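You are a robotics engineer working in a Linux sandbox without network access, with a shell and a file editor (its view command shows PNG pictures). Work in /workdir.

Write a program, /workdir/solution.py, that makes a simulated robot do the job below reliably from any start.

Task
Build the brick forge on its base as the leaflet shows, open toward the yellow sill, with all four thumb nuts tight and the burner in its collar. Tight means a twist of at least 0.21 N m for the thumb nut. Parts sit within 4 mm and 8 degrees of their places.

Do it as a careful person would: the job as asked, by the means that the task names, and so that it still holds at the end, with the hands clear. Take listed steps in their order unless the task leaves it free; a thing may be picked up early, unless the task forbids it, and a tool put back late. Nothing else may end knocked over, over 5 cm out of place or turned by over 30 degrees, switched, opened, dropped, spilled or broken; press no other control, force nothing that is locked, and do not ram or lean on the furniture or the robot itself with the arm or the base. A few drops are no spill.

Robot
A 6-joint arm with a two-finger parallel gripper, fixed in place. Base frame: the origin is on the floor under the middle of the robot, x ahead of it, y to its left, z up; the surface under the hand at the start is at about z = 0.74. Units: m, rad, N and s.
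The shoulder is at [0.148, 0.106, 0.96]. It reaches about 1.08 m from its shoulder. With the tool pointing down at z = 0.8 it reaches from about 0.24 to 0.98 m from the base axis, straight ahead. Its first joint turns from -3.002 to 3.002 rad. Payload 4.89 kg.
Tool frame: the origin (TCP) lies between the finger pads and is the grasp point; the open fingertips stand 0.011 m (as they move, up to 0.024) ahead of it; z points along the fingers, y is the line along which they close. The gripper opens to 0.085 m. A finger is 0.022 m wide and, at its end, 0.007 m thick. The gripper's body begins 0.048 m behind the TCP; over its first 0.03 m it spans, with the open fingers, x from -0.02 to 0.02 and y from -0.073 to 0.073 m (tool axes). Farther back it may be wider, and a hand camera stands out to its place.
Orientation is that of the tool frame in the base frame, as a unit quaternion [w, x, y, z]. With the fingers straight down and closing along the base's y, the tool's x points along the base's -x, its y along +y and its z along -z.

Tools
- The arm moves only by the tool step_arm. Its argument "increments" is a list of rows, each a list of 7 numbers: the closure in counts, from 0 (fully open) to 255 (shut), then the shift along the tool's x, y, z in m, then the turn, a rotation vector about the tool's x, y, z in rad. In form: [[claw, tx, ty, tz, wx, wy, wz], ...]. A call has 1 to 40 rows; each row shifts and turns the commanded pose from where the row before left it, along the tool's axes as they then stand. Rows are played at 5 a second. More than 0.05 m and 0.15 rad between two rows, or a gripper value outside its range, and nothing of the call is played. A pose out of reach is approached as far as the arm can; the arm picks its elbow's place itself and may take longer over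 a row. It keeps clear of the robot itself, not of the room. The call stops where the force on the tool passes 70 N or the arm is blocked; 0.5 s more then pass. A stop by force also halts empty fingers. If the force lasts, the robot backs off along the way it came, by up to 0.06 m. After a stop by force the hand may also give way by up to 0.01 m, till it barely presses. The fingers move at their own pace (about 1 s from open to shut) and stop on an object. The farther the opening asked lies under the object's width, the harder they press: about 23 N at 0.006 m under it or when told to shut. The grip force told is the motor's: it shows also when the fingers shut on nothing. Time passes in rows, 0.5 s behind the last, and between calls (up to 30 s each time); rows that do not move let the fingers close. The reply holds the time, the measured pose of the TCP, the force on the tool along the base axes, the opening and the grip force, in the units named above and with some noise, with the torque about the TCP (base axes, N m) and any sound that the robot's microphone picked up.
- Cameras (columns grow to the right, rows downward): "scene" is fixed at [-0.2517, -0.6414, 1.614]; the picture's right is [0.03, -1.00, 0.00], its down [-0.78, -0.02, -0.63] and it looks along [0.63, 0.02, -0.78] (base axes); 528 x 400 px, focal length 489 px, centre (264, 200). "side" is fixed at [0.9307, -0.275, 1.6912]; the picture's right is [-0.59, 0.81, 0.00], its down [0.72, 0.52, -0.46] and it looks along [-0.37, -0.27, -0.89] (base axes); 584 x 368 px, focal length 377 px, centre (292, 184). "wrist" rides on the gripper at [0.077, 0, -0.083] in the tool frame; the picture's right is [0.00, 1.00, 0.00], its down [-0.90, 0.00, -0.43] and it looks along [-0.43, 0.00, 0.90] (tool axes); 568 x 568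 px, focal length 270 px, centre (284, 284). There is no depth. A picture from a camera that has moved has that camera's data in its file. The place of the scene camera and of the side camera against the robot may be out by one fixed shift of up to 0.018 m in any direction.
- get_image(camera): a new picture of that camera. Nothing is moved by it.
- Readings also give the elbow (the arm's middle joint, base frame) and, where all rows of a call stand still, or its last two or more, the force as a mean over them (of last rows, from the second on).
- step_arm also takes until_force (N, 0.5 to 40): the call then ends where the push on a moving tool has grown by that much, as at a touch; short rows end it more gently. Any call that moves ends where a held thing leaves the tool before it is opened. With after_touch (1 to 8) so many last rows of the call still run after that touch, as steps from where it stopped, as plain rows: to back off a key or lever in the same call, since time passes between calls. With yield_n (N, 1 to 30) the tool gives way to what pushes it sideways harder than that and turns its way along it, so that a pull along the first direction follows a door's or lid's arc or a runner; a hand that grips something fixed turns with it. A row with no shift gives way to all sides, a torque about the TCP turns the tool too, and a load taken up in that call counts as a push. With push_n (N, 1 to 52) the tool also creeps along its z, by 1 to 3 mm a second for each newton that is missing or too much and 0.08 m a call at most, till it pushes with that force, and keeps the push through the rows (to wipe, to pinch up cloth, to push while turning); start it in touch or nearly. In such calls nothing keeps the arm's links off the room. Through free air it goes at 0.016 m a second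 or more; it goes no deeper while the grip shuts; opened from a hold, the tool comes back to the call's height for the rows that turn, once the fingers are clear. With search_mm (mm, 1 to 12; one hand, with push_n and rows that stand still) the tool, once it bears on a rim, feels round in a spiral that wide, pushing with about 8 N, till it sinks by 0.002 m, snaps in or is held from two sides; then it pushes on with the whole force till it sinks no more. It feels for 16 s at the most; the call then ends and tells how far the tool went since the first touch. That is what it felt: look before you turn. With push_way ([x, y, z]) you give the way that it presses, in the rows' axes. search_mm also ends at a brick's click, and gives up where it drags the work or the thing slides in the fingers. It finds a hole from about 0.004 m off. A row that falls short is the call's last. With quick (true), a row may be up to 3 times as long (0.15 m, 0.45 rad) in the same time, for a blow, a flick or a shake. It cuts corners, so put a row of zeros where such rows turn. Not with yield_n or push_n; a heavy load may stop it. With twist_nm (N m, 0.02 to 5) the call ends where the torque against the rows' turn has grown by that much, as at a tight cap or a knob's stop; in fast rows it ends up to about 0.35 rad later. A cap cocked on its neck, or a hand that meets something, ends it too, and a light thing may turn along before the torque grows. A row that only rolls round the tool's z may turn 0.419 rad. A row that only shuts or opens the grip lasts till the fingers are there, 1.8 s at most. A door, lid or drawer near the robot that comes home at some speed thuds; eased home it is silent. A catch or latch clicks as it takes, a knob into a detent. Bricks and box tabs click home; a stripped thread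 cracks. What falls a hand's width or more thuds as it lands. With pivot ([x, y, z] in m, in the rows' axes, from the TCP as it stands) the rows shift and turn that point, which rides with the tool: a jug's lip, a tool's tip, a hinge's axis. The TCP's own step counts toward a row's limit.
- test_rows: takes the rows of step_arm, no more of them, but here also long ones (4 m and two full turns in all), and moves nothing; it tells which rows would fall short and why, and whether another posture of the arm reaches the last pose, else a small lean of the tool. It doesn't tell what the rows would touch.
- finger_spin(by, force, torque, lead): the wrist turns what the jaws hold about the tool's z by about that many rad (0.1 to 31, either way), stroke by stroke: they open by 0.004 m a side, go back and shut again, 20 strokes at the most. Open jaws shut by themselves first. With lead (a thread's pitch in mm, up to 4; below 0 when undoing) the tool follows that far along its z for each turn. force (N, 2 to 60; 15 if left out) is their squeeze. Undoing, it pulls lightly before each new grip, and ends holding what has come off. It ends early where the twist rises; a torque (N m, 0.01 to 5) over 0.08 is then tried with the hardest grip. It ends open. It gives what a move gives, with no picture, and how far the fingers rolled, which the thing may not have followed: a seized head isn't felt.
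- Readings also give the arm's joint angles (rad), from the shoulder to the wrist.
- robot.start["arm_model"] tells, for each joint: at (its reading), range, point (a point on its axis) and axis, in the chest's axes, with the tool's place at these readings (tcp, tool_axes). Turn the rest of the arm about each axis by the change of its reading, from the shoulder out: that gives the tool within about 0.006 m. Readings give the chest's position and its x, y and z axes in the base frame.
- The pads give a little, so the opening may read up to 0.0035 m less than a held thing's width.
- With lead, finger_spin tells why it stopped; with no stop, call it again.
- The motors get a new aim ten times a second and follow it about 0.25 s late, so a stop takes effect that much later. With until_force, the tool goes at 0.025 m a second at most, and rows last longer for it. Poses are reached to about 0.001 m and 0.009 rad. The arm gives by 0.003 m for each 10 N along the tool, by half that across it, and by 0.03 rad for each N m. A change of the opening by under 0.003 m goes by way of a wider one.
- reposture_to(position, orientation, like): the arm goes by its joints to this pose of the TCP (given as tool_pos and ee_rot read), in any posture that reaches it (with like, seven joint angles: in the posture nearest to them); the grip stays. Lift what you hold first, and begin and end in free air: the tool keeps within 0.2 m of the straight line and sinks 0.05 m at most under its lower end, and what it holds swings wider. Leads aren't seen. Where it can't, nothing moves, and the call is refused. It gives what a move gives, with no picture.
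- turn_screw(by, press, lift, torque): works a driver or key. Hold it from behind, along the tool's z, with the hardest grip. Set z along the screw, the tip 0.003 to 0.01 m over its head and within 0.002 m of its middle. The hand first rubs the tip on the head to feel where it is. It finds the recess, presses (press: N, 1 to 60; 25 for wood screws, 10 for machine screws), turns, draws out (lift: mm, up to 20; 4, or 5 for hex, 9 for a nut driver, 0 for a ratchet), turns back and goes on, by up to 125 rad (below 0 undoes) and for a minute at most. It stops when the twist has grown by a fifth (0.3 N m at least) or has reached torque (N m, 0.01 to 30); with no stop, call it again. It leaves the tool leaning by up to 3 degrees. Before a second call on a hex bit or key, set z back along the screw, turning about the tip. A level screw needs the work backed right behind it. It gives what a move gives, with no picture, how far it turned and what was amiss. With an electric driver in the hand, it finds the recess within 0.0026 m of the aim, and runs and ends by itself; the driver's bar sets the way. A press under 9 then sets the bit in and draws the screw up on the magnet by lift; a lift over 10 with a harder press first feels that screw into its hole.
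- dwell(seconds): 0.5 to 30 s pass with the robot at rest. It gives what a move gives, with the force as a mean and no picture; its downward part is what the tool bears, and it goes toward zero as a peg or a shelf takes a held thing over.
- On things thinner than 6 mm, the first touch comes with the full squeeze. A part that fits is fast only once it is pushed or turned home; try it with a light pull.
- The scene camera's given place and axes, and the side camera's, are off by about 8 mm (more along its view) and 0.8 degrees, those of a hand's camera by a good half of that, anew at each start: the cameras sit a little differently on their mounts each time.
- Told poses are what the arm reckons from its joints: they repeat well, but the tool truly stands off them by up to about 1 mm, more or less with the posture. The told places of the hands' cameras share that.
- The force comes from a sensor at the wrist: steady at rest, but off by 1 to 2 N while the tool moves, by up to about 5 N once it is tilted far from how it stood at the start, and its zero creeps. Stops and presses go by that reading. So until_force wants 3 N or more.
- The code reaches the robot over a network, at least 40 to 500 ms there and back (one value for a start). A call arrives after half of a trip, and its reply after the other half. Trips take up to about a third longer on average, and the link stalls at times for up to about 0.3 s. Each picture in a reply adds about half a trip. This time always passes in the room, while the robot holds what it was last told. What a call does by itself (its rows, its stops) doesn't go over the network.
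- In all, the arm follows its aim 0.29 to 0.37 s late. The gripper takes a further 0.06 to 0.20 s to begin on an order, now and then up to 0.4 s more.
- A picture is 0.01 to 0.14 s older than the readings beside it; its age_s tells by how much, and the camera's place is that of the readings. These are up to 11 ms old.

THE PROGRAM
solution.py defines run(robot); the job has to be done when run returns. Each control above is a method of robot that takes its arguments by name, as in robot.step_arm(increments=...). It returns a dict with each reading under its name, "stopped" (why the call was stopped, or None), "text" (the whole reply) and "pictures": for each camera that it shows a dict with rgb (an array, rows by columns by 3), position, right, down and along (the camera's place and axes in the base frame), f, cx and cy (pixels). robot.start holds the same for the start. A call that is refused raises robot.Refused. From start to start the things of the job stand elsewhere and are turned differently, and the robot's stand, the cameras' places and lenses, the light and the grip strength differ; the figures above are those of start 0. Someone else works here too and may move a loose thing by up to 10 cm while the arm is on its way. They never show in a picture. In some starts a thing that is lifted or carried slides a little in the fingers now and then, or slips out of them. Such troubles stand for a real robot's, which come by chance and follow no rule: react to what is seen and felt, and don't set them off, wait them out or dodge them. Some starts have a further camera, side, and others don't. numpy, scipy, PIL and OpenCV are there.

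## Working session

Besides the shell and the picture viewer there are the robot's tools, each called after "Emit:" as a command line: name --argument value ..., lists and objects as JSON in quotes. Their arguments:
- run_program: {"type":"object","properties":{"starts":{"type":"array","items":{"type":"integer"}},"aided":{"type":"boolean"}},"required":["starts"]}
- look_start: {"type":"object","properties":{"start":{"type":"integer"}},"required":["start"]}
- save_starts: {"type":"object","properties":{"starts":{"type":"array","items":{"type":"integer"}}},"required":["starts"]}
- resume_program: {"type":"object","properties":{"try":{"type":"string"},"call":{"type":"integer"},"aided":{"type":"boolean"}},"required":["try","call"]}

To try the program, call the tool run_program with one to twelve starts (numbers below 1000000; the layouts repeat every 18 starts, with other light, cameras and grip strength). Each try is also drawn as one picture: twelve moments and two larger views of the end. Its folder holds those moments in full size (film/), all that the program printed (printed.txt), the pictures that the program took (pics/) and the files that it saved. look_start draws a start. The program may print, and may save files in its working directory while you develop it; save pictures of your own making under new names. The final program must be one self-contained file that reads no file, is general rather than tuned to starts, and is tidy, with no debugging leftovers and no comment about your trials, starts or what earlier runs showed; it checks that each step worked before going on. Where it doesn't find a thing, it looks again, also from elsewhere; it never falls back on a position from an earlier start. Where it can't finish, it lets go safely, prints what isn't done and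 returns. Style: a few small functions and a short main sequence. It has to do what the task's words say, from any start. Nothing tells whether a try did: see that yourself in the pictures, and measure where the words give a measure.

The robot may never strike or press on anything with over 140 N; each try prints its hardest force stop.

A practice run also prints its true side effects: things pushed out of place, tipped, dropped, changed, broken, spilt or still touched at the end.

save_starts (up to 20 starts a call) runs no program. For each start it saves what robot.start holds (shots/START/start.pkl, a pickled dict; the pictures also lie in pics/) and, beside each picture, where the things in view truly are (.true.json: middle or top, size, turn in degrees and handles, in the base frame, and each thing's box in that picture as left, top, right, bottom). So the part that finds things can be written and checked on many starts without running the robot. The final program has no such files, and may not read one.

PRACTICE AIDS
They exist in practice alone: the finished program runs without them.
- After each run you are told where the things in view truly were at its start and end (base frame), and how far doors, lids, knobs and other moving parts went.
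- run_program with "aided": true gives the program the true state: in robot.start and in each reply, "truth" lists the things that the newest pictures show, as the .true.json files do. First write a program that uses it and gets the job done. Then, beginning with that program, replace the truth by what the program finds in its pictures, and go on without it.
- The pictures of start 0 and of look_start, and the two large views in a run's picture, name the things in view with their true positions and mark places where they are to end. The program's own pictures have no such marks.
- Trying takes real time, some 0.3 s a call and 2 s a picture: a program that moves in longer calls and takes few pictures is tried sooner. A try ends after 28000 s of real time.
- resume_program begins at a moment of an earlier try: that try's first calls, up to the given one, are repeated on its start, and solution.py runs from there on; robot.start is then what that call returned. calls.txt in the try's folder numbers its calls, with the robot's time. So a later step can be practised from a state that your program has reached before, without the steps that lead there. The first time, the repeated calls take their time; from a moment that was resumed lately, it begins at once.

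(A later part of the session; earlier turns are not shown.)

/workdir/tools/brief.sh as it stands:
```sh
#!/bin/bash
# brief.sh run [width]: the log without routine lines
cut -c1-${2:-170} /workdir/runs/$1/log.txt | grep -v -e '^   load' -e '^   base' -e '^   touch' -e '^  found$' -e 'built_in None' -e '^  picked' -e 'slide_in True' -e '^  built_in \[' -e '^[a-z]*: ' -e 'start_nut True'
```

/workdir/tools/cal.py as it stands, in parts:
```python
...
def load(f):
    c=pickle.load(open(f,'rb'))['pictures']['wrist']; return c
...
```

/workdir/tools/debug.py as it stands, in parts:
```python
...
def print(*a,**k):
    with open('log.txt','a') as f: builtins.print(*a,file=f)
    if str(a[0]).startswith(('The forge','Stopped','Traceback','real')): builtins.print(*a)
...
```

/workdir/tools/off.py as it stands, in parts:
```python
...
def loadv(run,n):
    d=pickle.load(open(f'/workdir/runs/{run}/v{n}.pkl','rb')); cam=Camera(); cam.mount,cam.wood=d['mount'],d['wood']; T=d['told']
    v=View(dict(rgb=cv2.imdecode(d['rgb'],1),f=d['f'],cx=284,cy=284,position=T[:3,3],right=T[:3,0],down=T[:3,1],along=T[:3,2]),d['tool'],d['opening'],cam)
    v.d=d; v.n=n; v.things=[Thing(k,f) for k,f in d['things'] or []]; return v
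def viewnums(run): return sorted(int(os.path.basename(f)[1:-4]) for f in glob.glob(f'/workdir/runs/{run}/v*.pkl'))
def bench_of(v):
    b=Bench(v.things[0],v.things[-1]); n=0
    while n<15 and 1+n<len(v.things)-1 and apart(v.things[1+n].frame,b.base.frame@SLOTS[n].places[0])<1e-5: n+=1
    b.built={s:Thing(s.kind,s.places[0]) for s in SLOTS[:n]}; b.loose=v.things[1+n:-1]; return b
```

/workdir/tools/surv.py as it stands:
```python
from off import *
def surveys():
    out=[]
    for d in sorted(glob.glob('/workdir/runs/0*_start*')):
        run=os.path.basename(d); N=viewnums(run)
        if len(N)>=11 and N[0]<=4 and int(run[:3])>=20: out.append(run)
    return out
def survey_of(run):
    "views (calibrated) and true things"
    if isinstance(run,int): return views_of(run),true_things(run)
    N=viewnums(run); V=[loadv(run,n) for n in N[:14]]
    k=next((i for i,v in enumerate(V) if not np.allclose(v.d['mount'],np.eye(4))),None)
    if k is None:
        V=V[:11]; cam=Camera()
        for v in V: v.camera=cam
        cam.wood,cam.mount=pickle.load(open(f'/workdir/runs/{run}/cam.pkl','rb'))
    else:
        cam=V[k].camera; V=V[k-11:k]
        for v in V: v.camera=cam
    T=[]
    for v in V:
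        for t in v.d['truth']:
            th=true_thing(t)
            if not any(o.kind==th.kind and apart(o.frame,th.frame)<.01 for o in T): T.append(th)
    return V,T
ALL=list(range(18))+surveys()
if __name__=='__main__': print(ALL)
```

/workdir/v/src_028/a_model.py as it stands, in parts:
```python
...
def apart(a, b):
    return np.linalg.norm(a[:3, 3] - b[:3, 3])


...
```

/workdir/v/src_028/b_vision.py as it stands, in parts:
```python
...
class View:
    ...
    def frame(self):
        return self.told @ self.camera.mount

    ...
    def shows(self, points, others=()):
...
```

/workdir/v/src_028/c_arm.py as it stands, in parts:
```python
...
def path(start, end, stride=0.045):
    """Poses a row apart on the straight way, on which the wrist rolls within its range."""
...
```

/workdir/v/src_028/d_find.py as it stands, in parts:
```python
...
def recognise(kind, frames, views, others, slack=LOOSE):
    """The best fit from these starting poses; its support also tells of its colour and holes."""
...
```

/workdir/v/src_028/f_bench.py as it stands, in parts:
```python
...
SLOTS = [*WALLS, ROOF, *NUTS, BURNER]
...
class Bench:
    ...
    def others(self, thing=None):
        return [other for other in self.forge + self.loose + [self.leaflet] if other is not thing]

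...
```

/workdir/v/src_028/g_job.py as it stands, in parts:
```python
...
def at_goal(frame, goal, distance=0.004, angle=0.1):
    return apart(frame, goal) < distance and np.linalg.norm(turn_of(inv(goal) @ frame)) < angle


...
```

```bash
cd /workdir; cut -c1-190 runs/028_start73/log.txt | head -120
```

```text
survey 32s#22 missing [] base 0.84  err[ 0.9 -0.  -0.6] tilt 0/0 [ 7.2 -1.8 -5.7]
0 long 32s#22 ASIDE short [ 531. -781.  756.] cost 1.0 lean 1,0 open 52,52
  picked 78s#31 0.0361 33.1
   load 83s#33 [-0.5 0.4 0.2][0.1 0.1 -0. ] 0.98 z 788.1  err[ 0.8 -0.1 -0.9] tilt 0/1
   touch 89s#35 5 [1.1 -0.5 11.1]
   base True [0.2 -0.1 0. ][-0. 0. 0.] 0.89  err[ 1.1 -0.2 -0.6] tilt 0/0
  built_in [2.9 -0.4 -1.2][0.9 -3.1 2.7] 0.37 
1 short 103s#44 ASIDE nut [ 488. -505.  754.] cost 17.9 lean 14,40 open 46,46
  picked 124s#53 0.0304 33.9
   load 128s#55 [-0.1 0.2 -0.3][0. -1.8 -0. ] 0.88 z 778.4  err[ 0.1 -0.2  0.4] tilt 2/2
   touch 134s#57 5 [-0.1 -0.2 11.9]
   base True [-0.3 0.  0. ][-0. -0. -0.] 0.89  err[ 0.8 -0.1 -0.6] tilt 0/0
  built_in None
  found short[ 451. -245.  755.] 0.98  err[-0.1 -0.1 -1.1] tilt 1/0 nut[ 281. -529.  749.] 0.88  err[-0.  -0.6  0.7] tilt 0/0
1 short 148s#66 direct [ 585. -415.  765.] cost 4.7 lean 0,0 open 52,52
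  picked 170s#75 0.0361 33.8
   load 174s#77 [0. -0.  0.8][0.1 -0. -0.1] 0.95 z 930.8  err[ 0.5 -0.3 -1.2] tilt 0/1
   base True [-0.1 0.1 0. ][-0. 0. -0.] 0.90  err[ 0.8 -0.  -0.6] tilt 0/0
   load 176s#79 [-0.4 0.3 0.1][-0. -0.1 0.1] 0.96 z 914.7  err[ 0.7 -0.6 -1.3] tilt 0/1
   base True [0.3 -0.  0. ][0. 0. 0.] 0.89  err[ 1.  -0.1 -0.6] tilt 0/0
   load 182s#83 [0.3 -0.1 0. ][0. 0.1 0. ] 0.96 z 895.7  err[ 0.3 -0.3 -1.3] tilt 1/0
   touch 202s#91 5 [0.6 -0.8 3.5]
   load 202s#92 [0.  0.2 -0.3][0.  0.1 -0. ] 0.99 z 779.3  err[ 0.7  0.  -0.7] tilt 0/1
  slide_in True [0.7 -0.9 -0.1][-0.4 0. -0.1]
   base True [0.1 0.2 0. ][-0. 0. 0.] 0.88  err[ 1.1  0.1 -0.6] tilt 0/0
  built_in [0.5 -0.9 -0.4][-0.1 -0.2 -0. ] 0.87  err[ 0.6  0.2 -0.9] tilt 0/0
2 short 206s#95 direct [ 499. -374.  756.] cost 4.8 lean 0,0 open 52,52
  picked 223s#104 0.0361 32.5
   load 228s#106 [1. 0.4 0.8][0.  0.4 -0.1] 0.92 z 932.9  err[ 1.1 -0.3 -1.1] tilt 0/0
   base True [-0.2 -0.1 -0. ][-0. 0. -0.] 0.95  err[ 0.9 -0.1 -0.6] tilt 0/0
   load 230s#108 [0.1 0.3 -0.3][0. -0. -0.] 0.96 z 916.9  err[ 1.  -0.5 -0.1] tilt 0/0
   base True [-0.1 0.2 0. ][0. 0. 0.] 0.96  err[ 0.8  0.1 -0.6] tilt 0/0
   load 235s#112 [0.2 -0.1 0.4][-0.  0.1 0. ] 0.97 z 895.9  err[ 1.2 -0.4 -1.1] tilt 0/0
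   touch 256s#120 5 [1.1 0. 3.9]
   load 256s#121 [-0.3 -0.7 0.1][-0. -0.1 0. ] 0.96 z 779.2  err[ 0.6 -0.1 -0.8] tilt 0/0
  slide_in True [0.7 -0.2 -0.2][-0. -0.4 -0.4]
   base True [0.2 0. -0. ][-0. 0. -0.] 0.79  err[ 1.   0.2 -0.6] tilt 0/0
  built_in [0.8 0. -0.6][0. -0.6 -0.4] 0.86  err[ 0.8  0.2 -1.1] tilt 1/0
3 medium 260s#124 direct [ 707. -571.  765.] cost 0.8 lean 0,0 open 52,52
  picked 274s#133 0.0361 33.7
   load 277s#135 [-0.2 0.2 5. ][0. -0.4 -0.1] 0.95 z 927.3  err[ 0.5 -0.4 -0.7] tilt 0/0
   base True [0.2 0.1 0. ][0. 0. 0.] 0.92  err[ 1.2  0.3 -0.6] tilt 0/0
   load 279s#137 [0.2 0.1 0.1][-0. -0. -0.] 0.96 z 915.6  err[ 0.4 -0.4 -0.4] tilt 0/0
   base True [-0.2 -0.2 0. ][0. 0. 0.] 0.91  err[ 1.   0.  -0.6] tilt 0/0
   load 285s#141 [-0.1 -0.2 0.4][-0.  0.1 0.1] 0.95 z 895.7  err[ 0.2 -0.4 -0.3] tilt 0/0
   touch 303s#149 5 [-0.1 -0.3 3.8]
   load 303s#150 [-0.  0.1 -0.4][-0. 0. -0.] 0.92 z 811.6  err[ 0.8 -0.2 -0.4] tilt 0/0
  slide_in True [0.8 -0.2 0.2][0.1 -0.3 0. ]
   base True [0. -0. -0.][0. -0. -0.] 0.92  err[ 1.1  0.  -0.6] tilt 0/0
  built_in [0.7 -0.2 -0.2][-0.1 -0.3 -0.1] 0.87  err[ 0.8 -0.2 -0.8] tilt 0/0
4 medium 306s#153 direct [ 659. -619.  765.] cost 0.8 lean 0,0 open 52,52
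  picked 320s#162 0.0361 33.0
   load 323s#164 [0.6 0.1 1. ][0.  0.1 -0.1] 0.93 z 931.8  err[ 0.9 -0.7 -1.2] tilt 1/1
   base True [-0.3 -0.3 -0. ][-0. 0. -0.] 0.90  err[ 0.8 -0.3 -0.6] tilt 0/0
   load 325s#166 [-0.1 0.2 0.1][0. -0.1 -0.1] 0.98 z 915.5  err[ 0.2 -0.7 -0.5] tilt 0/0
   base True [0.1 0.3 0. ][0. 0. 0.] 0.91  err[ 0.8 -0.  -0.6] tilt 0/0
   load 331s#170 [-0. -0.1 0. ][0. 0. 0.] 0.97 z 896.2  err[ 0.2 -0.7 -0.8] tilt 0/1
   touch 349s#178 5 [0.5 -0.4 3.6]
   load 349s#179 [0.1 0.2 -0.2][0. -0. 0.] 0.91 z 811.3  err[ 0.3 -0.2 -0.7] tilt 0/0
  slide_in True [0.3 -1.1 -0.2][-0.4 -0.1 0.1]
   base True [-0.2 0. -0. ][-0.  0. -0.1] 0.75  err[ 0.7  0.  -0.6] tilt 0/0
  built_in [0.3 -1.3 -0.5][-0.5 -0.3 0.1] 0.86  err[ 0.  -0.3 -1. ] tilt 1/0
5 plain 352s#182 direct [ 258. -798.  765.] cost 1.2 lean 1,0 open 52,52
  picked 368s#191 0.0361 33.7
   load 371s#193 [-0.6 -0.  1.3][0. -0.3 -0. ] 0.97 z 867.9  err[-0.5 -0.1 -1.1] tilt 0/1
   base True [0.1 0.2 0. ][0. -0. -0.1] 0.87  err[ 0.8  0.2 -0.6] tilt 0/0
   load 373s#195 [0.1 -0.1 -0.3][0. 0. 0.1] 0.97 z 851.9  err[-0.3 -0.2 -1.1] tilt 0/1
   base True [0.2 -0.1 0. ][-0. -0.  0.1] 0.84  err[ 1.   0.1 -0.6] tilt 0/0
   load 379s#199 [-0.2 -0.1 0.3][0.1 0.1 -0.1] 0.97 z 831.8  err[ 0.1 -0.4 -1.2] tilt 0/1
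   load 389s#207 [-0.4 0.3 -0.1][0. -0.1 0.1] 0.74 z 807.2  err[-0.4 -0.5 -0.8] tilt 0/1
   load 398s#215 [1.1 -0.5 -0.2][0. -0.1 -0.1] 0.75 z 807.9  err[ 0.4  0.2 -0.1] tilt 0/0
   load 406s#223 [-0.6 0.1 0.1][0. 0.3 0.1] 0.74 z 807.2  err[-0.5 -0.5 -0.8] tilt 0/0
   load 415s#231 [-0.3 0.1 0. ][-0. -0.  0.1] 0.74 z 807.6  err[-0.3 -0.5 -0.4] tilt 0/0
   load 423s#239 [0.4 0.1 -0.1][-0. -0. 0.] 0.78 z 807.6  err[-0.1 -0.2 -0.4] tilt 0/1
  slide_in False [-0.2 -0.2 2.1][-0.1 0.2 -0.1]
   load 433s#247 [-0.4 0.1 0.3][-0.1 -0.1 -0.1] 0.98 z 855.1  err[-0.1 -0.9 -0.9] tilt 0/0
   base True [0.3 -0.2 0. ][0. 0. 0.] 0.88  err[ 1.3 -0.1 -0.6] tilt 0/0
   load 435s#249 [0.1 -0. -0.2][-0.  0.1 -0. ] 0.98 z 851.8  err[-0.2 -0.2 -1.2] tilt 0/0
   base True [-0.1 -0.1 0. ][0. -0. 0.] 0.88  err[ 1.2 -0.1 -0.6] tilt 0/0
   load 440s#253 [-0. -0.2 0.3][0. -0.1 0. ] 0.98 z 831.6  err[ 0.  -0.4 -0.4] tilt 0/0
   load 451s#261 [1.3 0. -0.6][-0. -0.4 -0. ] 0.71 z 807.6  err[ 1.   0.3 -0.4] tilt 1/0
   load 460s#269 [-1.6 -0.1 0. ][-0.  0.5 0. ] 0.78 z 807.3  err[-0.2 -0.7 -0.7] tilt 0/1
   load 468s#277 [-0.  0.2 0.2][-0. -0.1 0. ] 0.78 z 807.0  err[-0.9 -0.2 -1. ] tilt 0/1
   load 476s#285 [0.5 -0.1 -0. ][-0. 0. 0.] 0.72 z 807.0  err[-0.7 -0.7 -1. ] tilt 0/1
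   load 485s#293 [-0.1 0.  0.1][0. -0. -0.] 0.75 z 807.5  err[-0.1 -0.2 -0.5] tilt 0/0
  slide_in False [-0.5 0.3 2. ][-0.1 0. -0. ]
   load 495s#301 [0.  0.2 -0. ][-0. -0.1 -0. ] 0.99 z 855.7  err[-0.1 -0.1 -0.3] tilt 0/0
   base True [0.2 0.1 0. ][0. -0. -0.1] 0.88  err[ 1.3 -0.  -0.6] tilt 0/0
   load 496s#303 [0.2 -0.1 0.1][0. 0.2 0. ] 0.99 z 850.9  err[ 0.4 -0.  -1.1] tilt 0/1
   base True [0.1 0.1 -0. ][0. -0. 0.] 0.87  err[ 1.5  0.  -0.6] tilt 0/0
   load 502s#307 [-0.4 -0. -0.1][-0. -0.2 0. ] 0.99 z 831.8  err[ 0.1 -0.  -0.2] tilt 0/0
   load 513s#315 [1.1 0.3 -0.1][-0. -0.2 -0. ] 0.71 z 807.8  err[ 0.1  0.3 -0.2] tilt 0/1
   load 521s#323 [-0.8 -0.  0.3][0. 0.3 0. ] 0.74 z 806.7  err[-0.  -0.7 -0.3] tilt 0/1
   load 530s#331 [-0.2 -0.2 -0. ][-0. -0.1 0. ] 0.74 z 808.0  err[-0.2 -0.6 -1. ] tilt 0/1
   load 538s#339 [0.3 0.3 0.1][-0.  0.1 -0.1] 0.75 z 807.2  err[ 0.4 -0.6 -0.8] tilt 1/1
   load 547s#347 [0.3 -0.3 -0.5][-0. -0.1 0.1] 0.72 z 808.0  err[-0.1 -0.4 -0. ] tilt 0/0
  slide_in False [-0.2 -0.6 2.1][0.2 0.2 0.3]
   load 556s#355 [-0.6 -0.1 0.1][0. 0. -0.] 0.99 z 855.1  err[ 0.1 -0.4 -0.9] tilt 0/1
   base True [-0.3 -0.1 0. ][0. -0. -0.1] 0.88  err[ 1.2 -0.  -0.6] tilt 0/0
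   load 558s#357 [0.1 -0.2 -0.1][-0. -0. 0.] 1.00 z 851.1  err[-0.8  0.  -0.9] tilt 0/1
   base True [-0.2 0.1 0. ][0. -0. 0.] 0.87  err[ 1.   0.1 -0.6] tilt 0/0
   touch 563s#360 4 [0.3 -0. 11.4]
   load 563s#361 [-0.  0.4 0.3][-0.  0.1 0. ] 0.98 z 842.6  err[-0.2 -0.4 -0.4] tilt 1/1
  slide_in False [0.7 -0.3 31.1][0.3 -0.5 0.3]
   load 565s#363 [-0.2 -0.2 -0.2][-0.  0.  0.1] 1.00 z 854.8  err[-0.3 -0.2 -0.2] tilt 0/0
   base True [0.2 0. 0. ][0. 0. 0.1] 0.85  err[ 1.2  0.1 -0.6] tilt 0/0
   load 567s#365 [0.3 -0.1 0.1][0. -0.1 -0.1] 0.98 z 851.0  err[-0.7  0.1 -1. ] tilt 0/0
   base True [0.2 0.1 0. ][0. -0. -0.1] 0.90  err[ 1.4  0.2 -0.6] tilt 0/0
   load 572s#369 [-0.3 -0.1 -0.2][0. -0.1 0. ] 0.86 z 831.5  err[-0.2 -0.8 -0.5] tilt 0/0
   touch 583s#376 5 [0.2 -0.  3.8]
   load 583s#377 [0.1 0.4 0.3][-0.  0.2 0. ] 0.73 z 810.9  err[-0.2 -0.8 -1.1] tilt 0/0
  slide_in True [-0.4 -0.5 -0.5][0.1 -0.2 0.4]
   base True [-0.2 -0.2 0. ][0.  0. -0.1] 0.80  err[ 1.2 -0.  -0.6] tilt 0/0
  built_in None
   base True [-0.1 0.1 -0. ][-0. -0.  0.2] 0.85  err[ 1.1  0.1 -0.6] tilt 0/0
  built_in None
  found plain[ 354. -746.  759.] 0.60 
  TROUBLE in choose 597s#387 no grip on it was found
plain: no grip on it was found
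   base True [-0. -0.2 0. ][-0. -0. -0.] 0.86  err[ 1.1 -0.1 -0.6] tilt 0/0
```

```bash
cd /workdir && python3 - <<'E'
import glob,re,collections,numpy as np
S=collections.defaultdict(list)
for f in sorted(glob.glob('runs/02[48]_start*/log.txt')):
    if '024_start43' in f: continue
    k=None; prev=''
    for l in open(f):
        m=re.match(r'(\d+) (\w+) \d+s#',l)
        if m: k=(int(m[1]),m[2])
        m=re.match(r'  built_in \[.*\]\[[^\]]*\] (\d\.\d\d) (.*)',l)
        if m and k:
            S[k].append(float(m[1]))
            if float(m[1])<.62: print(f[5:16],k,l.strip()[:110])
for k,v in sorted(S.items()): print(k,len(v),np.round(np.percentile(v,[0,10,50]),2))
E
cat > tools/t62.py <<'E'
# support of empty / filled slots in look_round views and survey views
from surv import *
part=int(sys.argv[1]); E={}; F={}
def sup(b,slot,V):
    goal,slack=b.base.frame@slot.places[0],[.003]*3+[.03]*3; others=[o for o in b.others() if apart(o.frame,goal)>.001]
    t=recognise(slot.kind,[goal],V,others,slack); return round(float(t.support),2) if at_goal(t.frame,goal,.005,.12) else 0
for d in sorted(glob.glob('/workdir/runs/02[48]_start*'))[part::2]:
    run=os.path.basename(d)
    if run in ('024_start43','028_start73'): continue
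    for n in viewnums(run)[11:]:
        dd=pickle.load(open(f'{d}/v{n}.pkl','rb'))
        if dd['load'] or not dd['things']: continue
        v=loadv(run,n); b=bench_of(v)
        if len(b.built)>14: continue
        slot=SLOTS[len(b.built)]
        if slot.kind=='nut': continue
        goal=b.base.frame@slot.places[0]
        if not v.shows(goal[None,:3,3])[0]: continue
        c=goal[:3,3]+(.015*Z if slot.kind=='roof' else 0)
        there=any(np.linalg.norm(x['centre']-c)<.006 for x in dd['truth'])
        (F if there else E).setdefault(len(b.built),[]).append(sup(b,slot,[v]))
for k in sorted(E): print(k,SLOTS[k].kind,'empty',len(E[k]),sorted(E[k])[-4:],'filled',len(F.get(k,[])),sorted(F.get(k,[]))[:4])
E
cd tools; (python3 t62.py 0 > /tmp/o0 & python3 t62.py 1 >/tmp/o1; wait); cat /tmp/o0 /tmp/o1
```

```text
024_start37 (14, 'burner') built_in [1.2 -0.9 -1.1][-0.7 -0.3 -0. ] 0.59  err[ 0.3 -1.4  0.5] tilt 1/0
024_start52 (3, 'medium') built_in [-0.1 0.1 0. ][-0.4 0.1 0.4] 0.58  err[-1.  -0.2 -0.6] tilt 0/0
028_start73 (0, 'long') built_in [2.9 -0.4 -1.2][0.9 -3.1 2.7] 0.37
028_start73 (5, 'plain') built_in [-3.  3.2 1.7][1.1 2.6 -3.4] 0.61  err[-1.   1.2 17.1] tilt 3/14
(0, 'long') 23 [0.37 0.83 0.86]
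(1, 'short') 23 [0.69 0.76 0.85]
(2, 'short') 23 [0.74 0.8  0.84]
(3, 'medium') 23 [0.58 0.74 0.84]
(4, 'medium') 23 [0.77 0.8  0.85]
(5, 'plain') 23 [0.61 0.75 0.81]
(6, 'long') 23 [0.75 0.84 0.88]
(7, 'short') 23 [0.73 0.75 0.86]
(8, 'short') 23 [0.72 0.77 0.84]
(9, 'roof') 23 [0.71 0.76 0.87]
(10, 'nut') 23 [0.73 0.87 0.93]
(11, 'nut') 23 [0.74 0.8  0.93]
(12, 'nut') 23 [0.8  0.86 0.93]
(13, 'nut') 161 [0.7  0.78 0.91]
(14, 'burner') 22 [0.59 0.63 0.66]
0 long empty 9 [0.21, 0.22, 0.27, 0.32] filled 12 [0.82, 0.83, 0.85, 0.86]
1 short empty 8 [0.04, 0.04, 0.05, 0.06] filled 12 [0.72, 0.82, 0.83, 0.84]
3 medium empty 7 [0.01, 0.04, 0.08, 0.09] filled 12 [0.72, 0.72, 0.75, 0.83]
7 short empty 1 [0.06] filled 12 [0.73, 0.81, 0.83, 0.85]
9 roof empty 1 [0] filled 12 [0.82, 0.83, 0.83, 0.84]
14 burner empty 37 [0.12, 0.12, 0.13, 0.13] filled 12 [0.63, 0.66, 0.68, 0.68]
0 long empty 3 [0.05, 0.14, 0.18] filled 10 [0.76, 0.85, 0.85, 0.86]
1 short empty 8 [0.02, 0.04, 0.04, 0.04] filled 10 [0.69, 0.76, 0.78, 0.79]
3 medium empty 6 [0.09, 0.09, 0.11, 0.18] filled 10 [0.6, 0.75, 0.75, 0.78]
4 medium empty 2 [0.06, 0.07] filled 10 [0.76, 0.78, 0.82, 0.83]
6 long empty 5 [0.07, 0.07, 0.12, 0.14] filled 10 [0.75, 0.83, 0.87, 0.87]
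7 short empty 2 [0, 0.24] filled 10 [0.67, 0.69, 0.79, 0.83]
14 burner empty 30 [0.11, 0.11, 0.11, 0.11] filled 9 [0.64, 0.65, 0.66, 0.67]
```

```bash
cd /workdir && for s in 72 74 75 78 80 84 86 87 89 43 46; do echo "== $s"; tools/brief.sh 028_start$s 150 | grep -v -e ' direct ' -e '    spin' -e '^real' -e '^The forge' -e 'wriggle'; grep -c wriggle runs/028_start$s/log.txt; done
```

```text
== 72
survey 40s#22 missing [] base 0.84  err[-0.6 -0.8  1.6] tilt 0/0 [ 2.1  3.  -9.3]
    !! 543s#240 stopped in row 2: it sank and bears again, or is held from two sides; the commanded pose is now the measured one [] [0.4791, -0.6864, 
  slide_in False [-0.2 0.5 62.9][0.1 0.1 -0.1]
  slide_in False [-0.9 -0. 64.4][-0.2 0.4 -0. ]
    !! 697s#322 stopped in row 2: it sank and bears again, or is held from two sides; the commanded pose is now the measured one [] [0.4685, -0.5812, 
  slide_in False [-0.3 0.5 32.2][0.2 -0.2 -0.2]
  slide_in False [-0.5 -0.2 32.4][-0.  0.2 0.3]
  slide_in False [1.  0.4 32.5][-0.  0.1 0.3]
  slide_in False [0.3 -0.4 32.5][0.  0.2 -0.1]
    !! 1781s#563 stopped in row 2: it sank and bears again, or is held from two sides; the commanded pose is now the measured one [] [0.5168, -0.6496,
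5
== 74
survey 40s#22 missing [] base 0.82  err[-0.1 -0.6  0.5] tilt 0/0 [-2.3  1.9  4.9]
    !! 534s#248 stopped in row 2: it sank and bears again, or is held from two sides; the commanded pose is now the measured one [] [0.5058, -0.7425, 
    !! 731s#350 stopped in row 2: it sank and bears again, or is held from two sides; the commanded pose is now the measured one [] [0.4694, -0.7053, 
13 nut 897s#431 ASIDE nut [ 608. -262.  754.] cost 9.2 lean 34,20 open 46,46
  found nut[ 406. -312.  749.] 0.93  err[ 0.3 -0.8  0.9] tilt 0/0
5
== 75
survey 32s#22 missing [] base 0.84  err[ 0.3  0.5 -0.5] tilt 0/0 [ 2.3 -1.2  3.8]
  TROUBLE in pick 309s#170 it is not where it was
  found medium[803.   2. 755.] 0.87  err[ 0.3  1.1 -1.1] tilt 1/0
3
== 78
survey 31s#22 missing [] base 0.85  err[-0.   0.8 -0.6] tilt 0/0 [-0.1  1.1 -0.2]
    !! 120s#58 stopped in row 2: it sank and bears again, or is held from two sides; the commanded pose is now the measured one [] [0.4622, -0.543, 0.
  slide_in False [-0.7 -0.4 57.4][-0.2 -0.4 -0. ]
    !! 450s#248 stopped in row 2: it sank and bears again, or is held from two sides; the commanded pose is now the measured one [] [0.4594, -0.5455, 
  TROUBLE in pick 479s#265 it is not where it was
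  found short[ 517. -307.  755.] 0.89  err[-0.1  0.2 -0.7] tilt 0/0
  slide_in False [-0.8 0.2 21.1][0.1 0.5 -0.1]
  slide_in False [-0. -0.4 32.7][-0.  0. -0.1]
    !! 658s#379 stopped in row 2: it sank and bears again, or is held from two sides; the commanded pose is now the measured one [] [0.4973, -0.578, 0
  start_nut False [0.6 -0.4 21.8][-0.3  0.7 -85.9]
  start_nut False [0. -0.3 21.7][-0.5 -0.5 -85.6]
13 nut 846s#482 ASIDE nut [ 924. -355.  748.] cost 2.3 lean 10,10 open 46,46
  found nut[ 606. -117.  748.] 0.91  err[-0.4  0.4  0.1] tilt 0/0
  start_nut False [0.3 -0.2 21.7][0.6 -0.3 -85.7]
4
== 80
survey 37s#22 missing [] base 0.83  err[ 0.1  0.4 -0.6] tilt 0/0 [ 6.4 -1.5  0.3]
0 long 37s#22 ASIDE plain [789. -54. 755.] cost 1.0 lean 1,0 open 52,52
  found plain[363. 376. 755.] 0.69  err[-0.  -0.5 -0.9] tilt 1/0
    !! 171s#70 stopped in row 2: it sank and bears again, or is held from two sides; the commanded pose is now the measured one [] [0.6994, -0.0016, 0
    !! 541s#261 stopped in row 2: it sank and bears again, or is held from two sides; the commanded pose is now the measured one [] [0.6998, -0.0045, 
    !! 666s#327 stopped in row 2: it sank and bears again, or is held from two sides; the commanded pose is now the measured one [] [0.6291, -0.0861, 
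13 nut 878s#436 ASIDE nut [461.  74. 748.] cost 2.2 lean 10,10 open 46,46
  found nut[400. 376. 747.] 0.87  err[-0.6  0.1 -0.9] tilt 0/0
  start_nut False [0.9 1.5 20.8][0.1 -0.2 -85.5]
4
== 84
survey 32s#22 missing [] base 0.85  err[ 0.   0.7 -0.6] tilt 0/0 [ 0.2  0.8 -3.9]
    !! 230s#115 stopped in row 2: it sank and bears again, or is held from two sides; the commanded pose is now the measured one [] [0.4162, -0.6965, 
    !! 435s#239 stopped in row 2: it sank and bears again, or is held from two sides; the commanded pose is now the measured one [] [0.5228, -0.6848, 
    !! 496s#277 stopped in row 2: it sank and bears again, or is held from two sides; the commanded pose is now the measured one [] [0.5283, -0.578, 0
5
== 86
survey 34s#22 missing [] base 0.86  err[-0.  -0.2 -0.1] tilt 0/0 [-1.4  0.4 -4.7]
  TROUBLE in pick 154s#80 it is not where it was
  found short[ 622. -320.  765.] 0.93  err[0.1 0.3 0.4] tilt 1/0
    !! 467s#267 stopped in row 2: it sank and bears again, or is held from two sides; the commanded pose is now the measured one [] [0.525, -0.6045, 0
    !! 574s#333 stopped in row 2: it sank and bears again, or is held from two sides; the commanded pose is now the measured one [] [0.4162, -0.604, 0
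  start_nut False [-0.3 -0.9 19.9][0.2  0.3 -85.8]
  start_nut False [1.5 -1. 22.6][0.2 -0. -85.8]
  start_nut False [1.1 -0.5 21.5][-0.3  0.5 -86.3]
  start_nut False [1.1 0.4 21.4][-0.  -0.1 -85.7]
14 burner 1576s#565 ASIDE burner [  81. -842.  755.] cost 18.2 lean 1,1 open 48,48
  found burner[ 153. -486.  755.] 0.58  err[ 0.5 -0.2  0.3] tilt 91/89
3
== 87
survey 39s#22 missing [] base 0.83  err[-0.2  0.2  0.2] tilt 0/0 [-2.9  3.8 -2.7]
    !! 505s#231 stopped in row 2: it sank and bears again, or is held from two sides; the commanded pose is now the measured one [] [0.4194, -0.6409, 
    !! 634s#297 stopped in row 2: it sank and bears again, or is held from two sides; the commanded pose is now the measured one [] [0.3102, -0.6458, 
    !! 705s#335 stopped in row 2: it sank and bears again, or is held from two sides; the commanded pose is now the measured one [] [0.3837, -0.6016, 
  start_nut False [1.1 -0.3 21.3][-0.  -0.2 -85.7]
  start_nut False [0.7 0. 20.8][-0.6 -0. -85.9]
  start_nut False [1.4 -0.4 21.5][-0.5  0.1 -86.1]
  start_nut False [0.7 -0.6 21.5][0.  -0.6 -85.9]
  start_nut False [1.4 -0.5 21.1][-0.1  0.3 -86.2]
13 nut 986s#471 ASIDE nut [ 413. -153.  749.] cost 2.1 lean 10,10 open 46,46
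  found nut[ 219. -461.  747.] 0.88  err[ 0.2 -0.2 -0.6] tilt 0/0
4
== 89
survey 31s#22 missing [] base 0.83  err[0.  0.2 0.4] tilt 0/0 [-1.1  4.5 -7.5]
    !! 448s#249 stopped in row 2: it sank and bears again, or is held from two sides; the commanded pose is now the measured one [] [0.7011, -0.0509, 
    !! 548s#315 stopped in row 2: it sank and bears again, or is held from two sides; the commanded pose is now the measured one [] [0.633, -0.1387, 0
6
== 43
survey 33s#22 missing [] base 0.84  err[ 0.5 -0.6 -0.6] tilt 0/0 [ 2.1 -1.6 -3.1]
  slide_in False [0.6 -0.3 63.1][-0.  0.1 -0. ]
  slide_in False [-0.8 -0.7 63.8][-0.2 -0.2 -0. ]
  slide_in False [1. -0. 64.3][-0.1 -0.1 0. ]
  slide_in False [-0.5 -0.6 63.8][0.  0.2 -0.1]
  slide_in False [0.4 0. 64.3][-0.2 -0.2 0. ]
    !! 624s#362 stopped in row 2: it sank and bears again, or is held from two sides; the commanded pose is now the measured one [] [0.5554, -0.6238, 
  TROUBLE in pick 748s#430 the grip missed
  found nut[ 560. -287.  747.] 0.90  err[ 0.5 -0.1 -0.9] tilt 0/0
2
== 46
survey 39s#22 missing [] base 0.82  err[-0.2 -0.4  0.1] tilt 0/0 [ 3.9  4.3 -0.7]
    !! 121s#49 stopped in row 2: it sank and bears again, or is held from two sides; the commanded pose is now the measured one [] [0.5529, -0.615, 0.
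    !! 287s#127 stopped in row 2: it sank and bears again, or is held from two sides; the commanded pose is now the measured one [] [0.4435, -0.6366, 
    !! 522s#244 stopped in row 8: the held thing left the tool; the commanded pose is now the measured one ['heard: thud'] [0.7837, -0.4712, 0.9519] [
  TROUBLE in mount 525s#244 it slipped out of the fingers
  found long[ 882. -388.  767.] 0.81  err[-0.4  0.6 -0. ] tilt 89/90
6 long 539s#252 ASIDE long [ 882. -388.  767.] cost 13.4 lean 1,51 open 52,52
  found long[ 308. -454.  756.] 0.84 
    !! 690s#328 stopped in row 2: it sank and bears again, or is held from two sides; the commanded pose is now the measured one [] [0.5508, -0.5118, 
  slide_in False [-0. -0.3 0.1][0.1 0. 0.1]
  slide_in False [0.3 0.3 0.3][0.1 -0. -0.1]
  slide_in False [0.1 0.4 0.6][0.2 -0.2 0.1]
5
```

```bash
cd /workdir && grep -n 'slide_in False' runs/028_start46/log.txt | head -3; a=$(grep -n 'slide_in False' runs/028_start46/log.txt | head -1 | cut -d: -f1); sed -n "$((a-22)),$((a+8))p" runs/028_start46/log.txt | cut -c1-150; echo; a=$(grep -n 'slide_in False' runs/028_start43/log.txt | head -1 | cut -d: -f1); sed -n "$((a-8)),$((a+42))p" runs/028_start43/log.txt | cut -c1-130
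```

```text
237:  slide_in False [-0. -0.3 0.1][0.1 0. 0.1]
248:  slide_in False [0.3 0.3 0.3][0.1 -0. -0.1]
259:  slide_in False [0.1 0.4 0.6][0.2 -0.2 0.1]
    spin 0.3 1483s#524 [0.5229, -0.489, 0.9059] 18.675 None []
    spin 0.3 1556s#526 [0.5231, -0.4891, 0.9057] 18.71 None []
    spin 0.3 1649s#528 [0.5239, -0.489, 0.9105] 7.016 None []
    spin 0.27 1725s#530 [0.5237, -0.4898, 0.9094] 0.0 the twist at the wrist rose to the torque asked for []
  built_in [0.5 0.3 -0.1][0.2 -0.3 0. ] 0.77  err[ 0.   0.1 -0. ] tilt 0/0
    spin 0.3 1750s#538 [0.6034, -0.5559, 0.9073] 7.226 the twist at the wrist rose to the torque asked for []
  built_in [0.9 -0.8 -1.7][-0.3 -0.4 0. ] 0.90  err[ 0.3 -0.7 -1.6] tilt 0/0
    spin 0.3 1818s#546 [0.4177, -0.6154, 0.9087] 7.453 None []
    spin 0.3 1885s#548 [0.4186, -0.6146, 0.9085] 6.999 None []
    spin 0.3 1957s#550 [0.4179, -0.6147, 0.9094] 4.625 the twist at the wrist rose to the torque asked for []
14 burner 2022s#552 direct [ 173. -895.  801.] cost 0.1 lean 1,0 open 48,48
  picked 2044s#561 0.0316 20.8
   load 2049s#563 [0.4 -0.1 -0. ][-0.7 0.5 0. ] 0.67 z 998.7  err[-0.2 -1.  -1.3] tilt 1/1
   base True [0.3 0.3 0. ][0. 0. 0.1] 0.99  err[-0.3  0.2  0.1] tilt 0/0
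   load 2052s#565 [0.1 0.1 0.3][-0. 0. 0.] 0.67 z 980.8  err[-0.1 -1.4 -2.2] tilt 0/0
   base True [-0.1 -0.  0. ][0.  0. -0.1] 0.98  err[-0.4  0.2  0.1] tilt 0/0
   load 2059s#569 [0.2 0.1 -0.3][0.1 0.2 -0. ] 0.64 z 962.1  err[ 0.1 -0.7 -1.9] tilt 0/0
   load 2067s#572 [-0.1 0.2 0.5][-0.7 0.2 0. ] 0.56 z 925.2  err[ 0.9 -0.7 -1.8] tilt 1/0
   load 2071s#575 [-0. -0.  0.1][0. -0.1 0. ] 0.56 z 925.3  err[ 1.  -1.3 -1.7] tilt 0/0
   load 2075s#578 [0.1 0.1 -0.4][-0.3 -0.1 0. ] 0.54 z 925.4  err[ 0.7 -1.1 -1.6] tilt 1/0
   load 2080s#581 [-0.3 0.6 0.1][-0.4 -0.4 0. ] 0.54 z 925.5  err[ 0.7 -1.2 -1.5] tilt 1/0
   load 2084s#584 [-0.4 -0.2 0.4][-0.3 -0.4 0. ] 0.55 z 925.3  err[ 0.6 -1.2 -1.7] tilt 0/1
  slide_in False [-0. -0.3 0.1][0.1 0. 0.1]
   load 2090s#587 [-0.1 0.1 -0. ][-0.2 -0.3 0. ] 0.61 z 986.6  err[ 0.2 -0.6 -1.4] tilt 0/1
   base True [0. -0.1 0. ][0. 0. 0.] 0.98  err[-0.4  0.1  0.1] tilt 0/0
   load 2093s#589 [0.2 -0.1 -0.3][0.1 0.1 -0. ] 0.63 z 981.0  err[ 0.3 -1.3 -2. ] tilt 0/0
   base True [-0.4 0.2 0. ][0. 0. 0.] 0.98  err[-0.8  0.4  0.1] tilt 0/0
   load 2100s#593 [0. -0.1 0.2][0.1 -0.3 0. ] 0.64 z 961.4  err[-0.3 -0.9 -1.6] tilt 0/0
   load 2108s#596 [-0.3 0.4 0.4][-0.3 0.5 -0. ] 0.56 z 925.0  err[ 0.3 -0.8 -2. ] tilt 1/0
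   load 2112s#599 [-0.1 -0.2 -0.1][-0. -0.1 0. ] 0.54 z 925.1  err[ 0.9 -1.3 -1.9] tilt 0/0
   load 2116s#602 [0.2 0.3 0.2][-0.1 -0.1 0. ] 0.58 z 925.0  err[ 1.  -1.3 -2. ] tilt 0/0

6 long 381s#204 direct [ 929. -434.  765.] cost 5.6 lean 10,10 open 52,52
  picked 397s#213 0.036 31.6
   load 401s#215 [0.6 0.4 -0.6][0.1 -0.1 0.1] 0.97 z 933.1  err[ 0.1 -0.5 -0.9] tilt 0/1
   base True [-0.3 0.1 0. ][0. -0. -0.] 0.86  err[ 0.5 -0.6 -0.6] tilt 0/0
   load 403s#217 [-0.4 -0.3 -0.1][0.1 0.1 0. ] 0.96 z 915.6  err[-0.3 -0.8 -0.4] tilt 0/0
   base True [-0.1 -0.4 0. ][0. -0.  0.1] 0.96  err[ 0.3 -1.  -0.6] tilt 0/0
   touch 409s#220 4 [0.4 0.1 11. ]
   load 409s#221 [-0.1 0.4 -0.1][0. 0. -0.] 0.97 z 906.5  err[ 0.4 -0.3 -0.5] tilt 0/0
  slide_in False [0.6 -0.3 63.1][-0.  0.1 -0. ]
   load 411s#223 [0.5 -0.1 0.1][0. -0. -0.] 0.97 z 919.5  err[ 0.4 -0.3 -0.5] tilt 0/0
   base True [0.1 -0.1 0. ][0. -0. -0.] 0.87  err[ 0.5 -1.1 -0.6] tilt 0/0
   load 413s#225 [0.1 -0.4 0.2][0. 0. 0.] 0.97 z 915.8  err[-0.2  0.2 -1.2] tilt 0/0
   base True [-0.  0.4 0. ][0. -0. -0.] 0.86  err[ 0.5 -0.7 -0.6] tilt 0/0
   touch 418s#228 4 [-0.8 -0.2 11.5]
   load 418s#229 [-0.5 0.4 -0.3][0. -0. -0.1] 0.98 z 907.2  err[ 0.1 -1.  -0.8] tilt 0/0
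  slide_in False [-0.8 -0.7 63.8][-0.2 -0.2 -0. ]
   load 420s#231 [-0. -0.1 0. ][0. 0. -0.] 0.97 z 919.4  err[-0.2 -0.6 -0.6] tilt 0/0
   base True [0.1 -0.2 0. ][0. -0.  0.1] 0.86  err[ 0.6 -1.  -0.6] tilt 0/0
   load 422s#233 [0.1 0.2 0.2][0. -0. -0.] 0.97 z 915.3  err[ 0.4 -1.  -0.7] tilt 0/1
   base True [0. -0.2 0. ][0. -0. -0.1] 0.82  err[ 0.6 -1.2 -0.6] tilt 0/0
   touch 427s#236 4 [1.  0. 11.9]
   load 427s#237 [-0.1 -0. -0.3][-0.  0.1 0.1] 0.97 z 907.6  err[ 0.3 -1.  -1.4] tilt 0/0
  slide_in False [1. -0. 64.3][-0.1 -0.1 0. ]
   load 429s#239 [0.1 -0.5 0.4][-0. -0.1 -0. ] 0.98 z 919.4  err[-0.2 -0.8 -0.6] tilt 0/0
   base True [-0.2 0.3 0. ][0. -0. 0.] 0.84  err[ 0.4 -0.9 -0.6] tilt 0/0
   load 431s#241 [-0.2 -0.  0. ][-0.  0.2 -0.1] 0.96 z 915.4  err[-0.6 -0.9 -0.6] tilt 0/0
   base True [0.2 -0.4 0. ][0. -0.  0.1] 0.89  err[ 0.6 -1.2 -0.6] tilt 0/0
   touch 436s#244 4 [-1. -0.6 11.6]
   load 436s#245 [0.3 0.5 -0.3][-0. -0.1 -0. ] 0.97 z 907.2  err[-0.2 -1.  -0.8] tilt 0/0
  slide_in False [-0.5 -0.6 63.8][0.  0.2 -0.1]
   load 438s#247 [0.2 -0.2 0.4][0. 0. 0.1] 0.97 z 919.1  err[-0.1 -0.7 -0.9] tilt 0/0
   base True [0.1 0.3 0. ][0. -0. -0.1] 0.84  err[ 0.7 -0.9 -0.6] tilt 0/0
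   load 440s#249 [-0.3 0.2 -0.3][0. -0.1 -0. ] 0.97 z 915.4  err[-0.2 -0.9 -0.6] tilt 0/0
   base True [-0.1 -0.2 0. ][0. -0. -0.] 0.90  err[ 0.5 -1.1 -0.6] tilt 0/0
   touch 446s#252 4 [0.5 0.1 12.3]
   load 446s#253 [-0.1 -0.1 0.1][-0.  0.1 -0. ] 0.98 z 907.6  err[ 0.3 -0.6 -1.4] tilt 0/0
  slide_in False [0.4 0. 64.3][-0.2 -0.2 0. ]
   load 448s#255 [0.  0.1 -0. ][-0. -0. 0.] 0.97 z 918.6  err[ 0.4 -0.6 -1.4] tilt 0/0
   base True [-0.1 -0.1 0. ][0. -0. -0.] 0.88  err[ 0.5 -1.2 -0.6] tilt 0/0
   load 449s#257 [0.  0.1 -0.4][-0. -0. -0.] 0.97 z 915.1  err[-0.4 -1.  -0.9] tilt 0/0
   base True [0.1 0.2 0. ][0. -0.  0.1] 0.86  err[ 0.6 -1.  -0.6] tilt 0/0
   load 456s#261 [0.3 -0.3 -0.2][-0. -0. -0.] 0.98 z 894.6  err[ 0.2 -0.4 -0.4] tilt 0/0
   load 470s#269 [-0.1 0.3 0.3][0.1 -0.  0.2] 0.93 z 843.1  err[-0.  -0.4 -0.9] tilt 0/0
   touch 480s#276 5 [-0.9 0.1 4.2]
   load 480s#277 [-0.1 -0.3 0.3][-0.  0.1 -0.1] 0.93 z 843.1  err[ 0.1 -0.5 -0.9] tilt 0/0
  slide_in True [-0.6 -1.2 -0.2][-0.1 0.1 0.2]
   base True [-0.5 0.2 0. ][0. -0. -0.] 0.82  err[ 0.1 -0.8 -0.6] tilt 0/0
  built_in [-1.2 -0.6 -0.2][-0.3 -0.  0.2] 0.86  err[ 0.2 -0.4 -0.9] tilt 0/0
7 short 484s#280 direct [ 632. -393.  765.] cost 1.2 lean 1,0 open 52,52
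  picked 502s#289 0.036 31.8
   load 507s#291 [-0.8 -0.  0.3][-0. -0.4 0. ] 0.94 z 932.5  err[ 0.8 -0.5 -0.5] tilt 0/1
```

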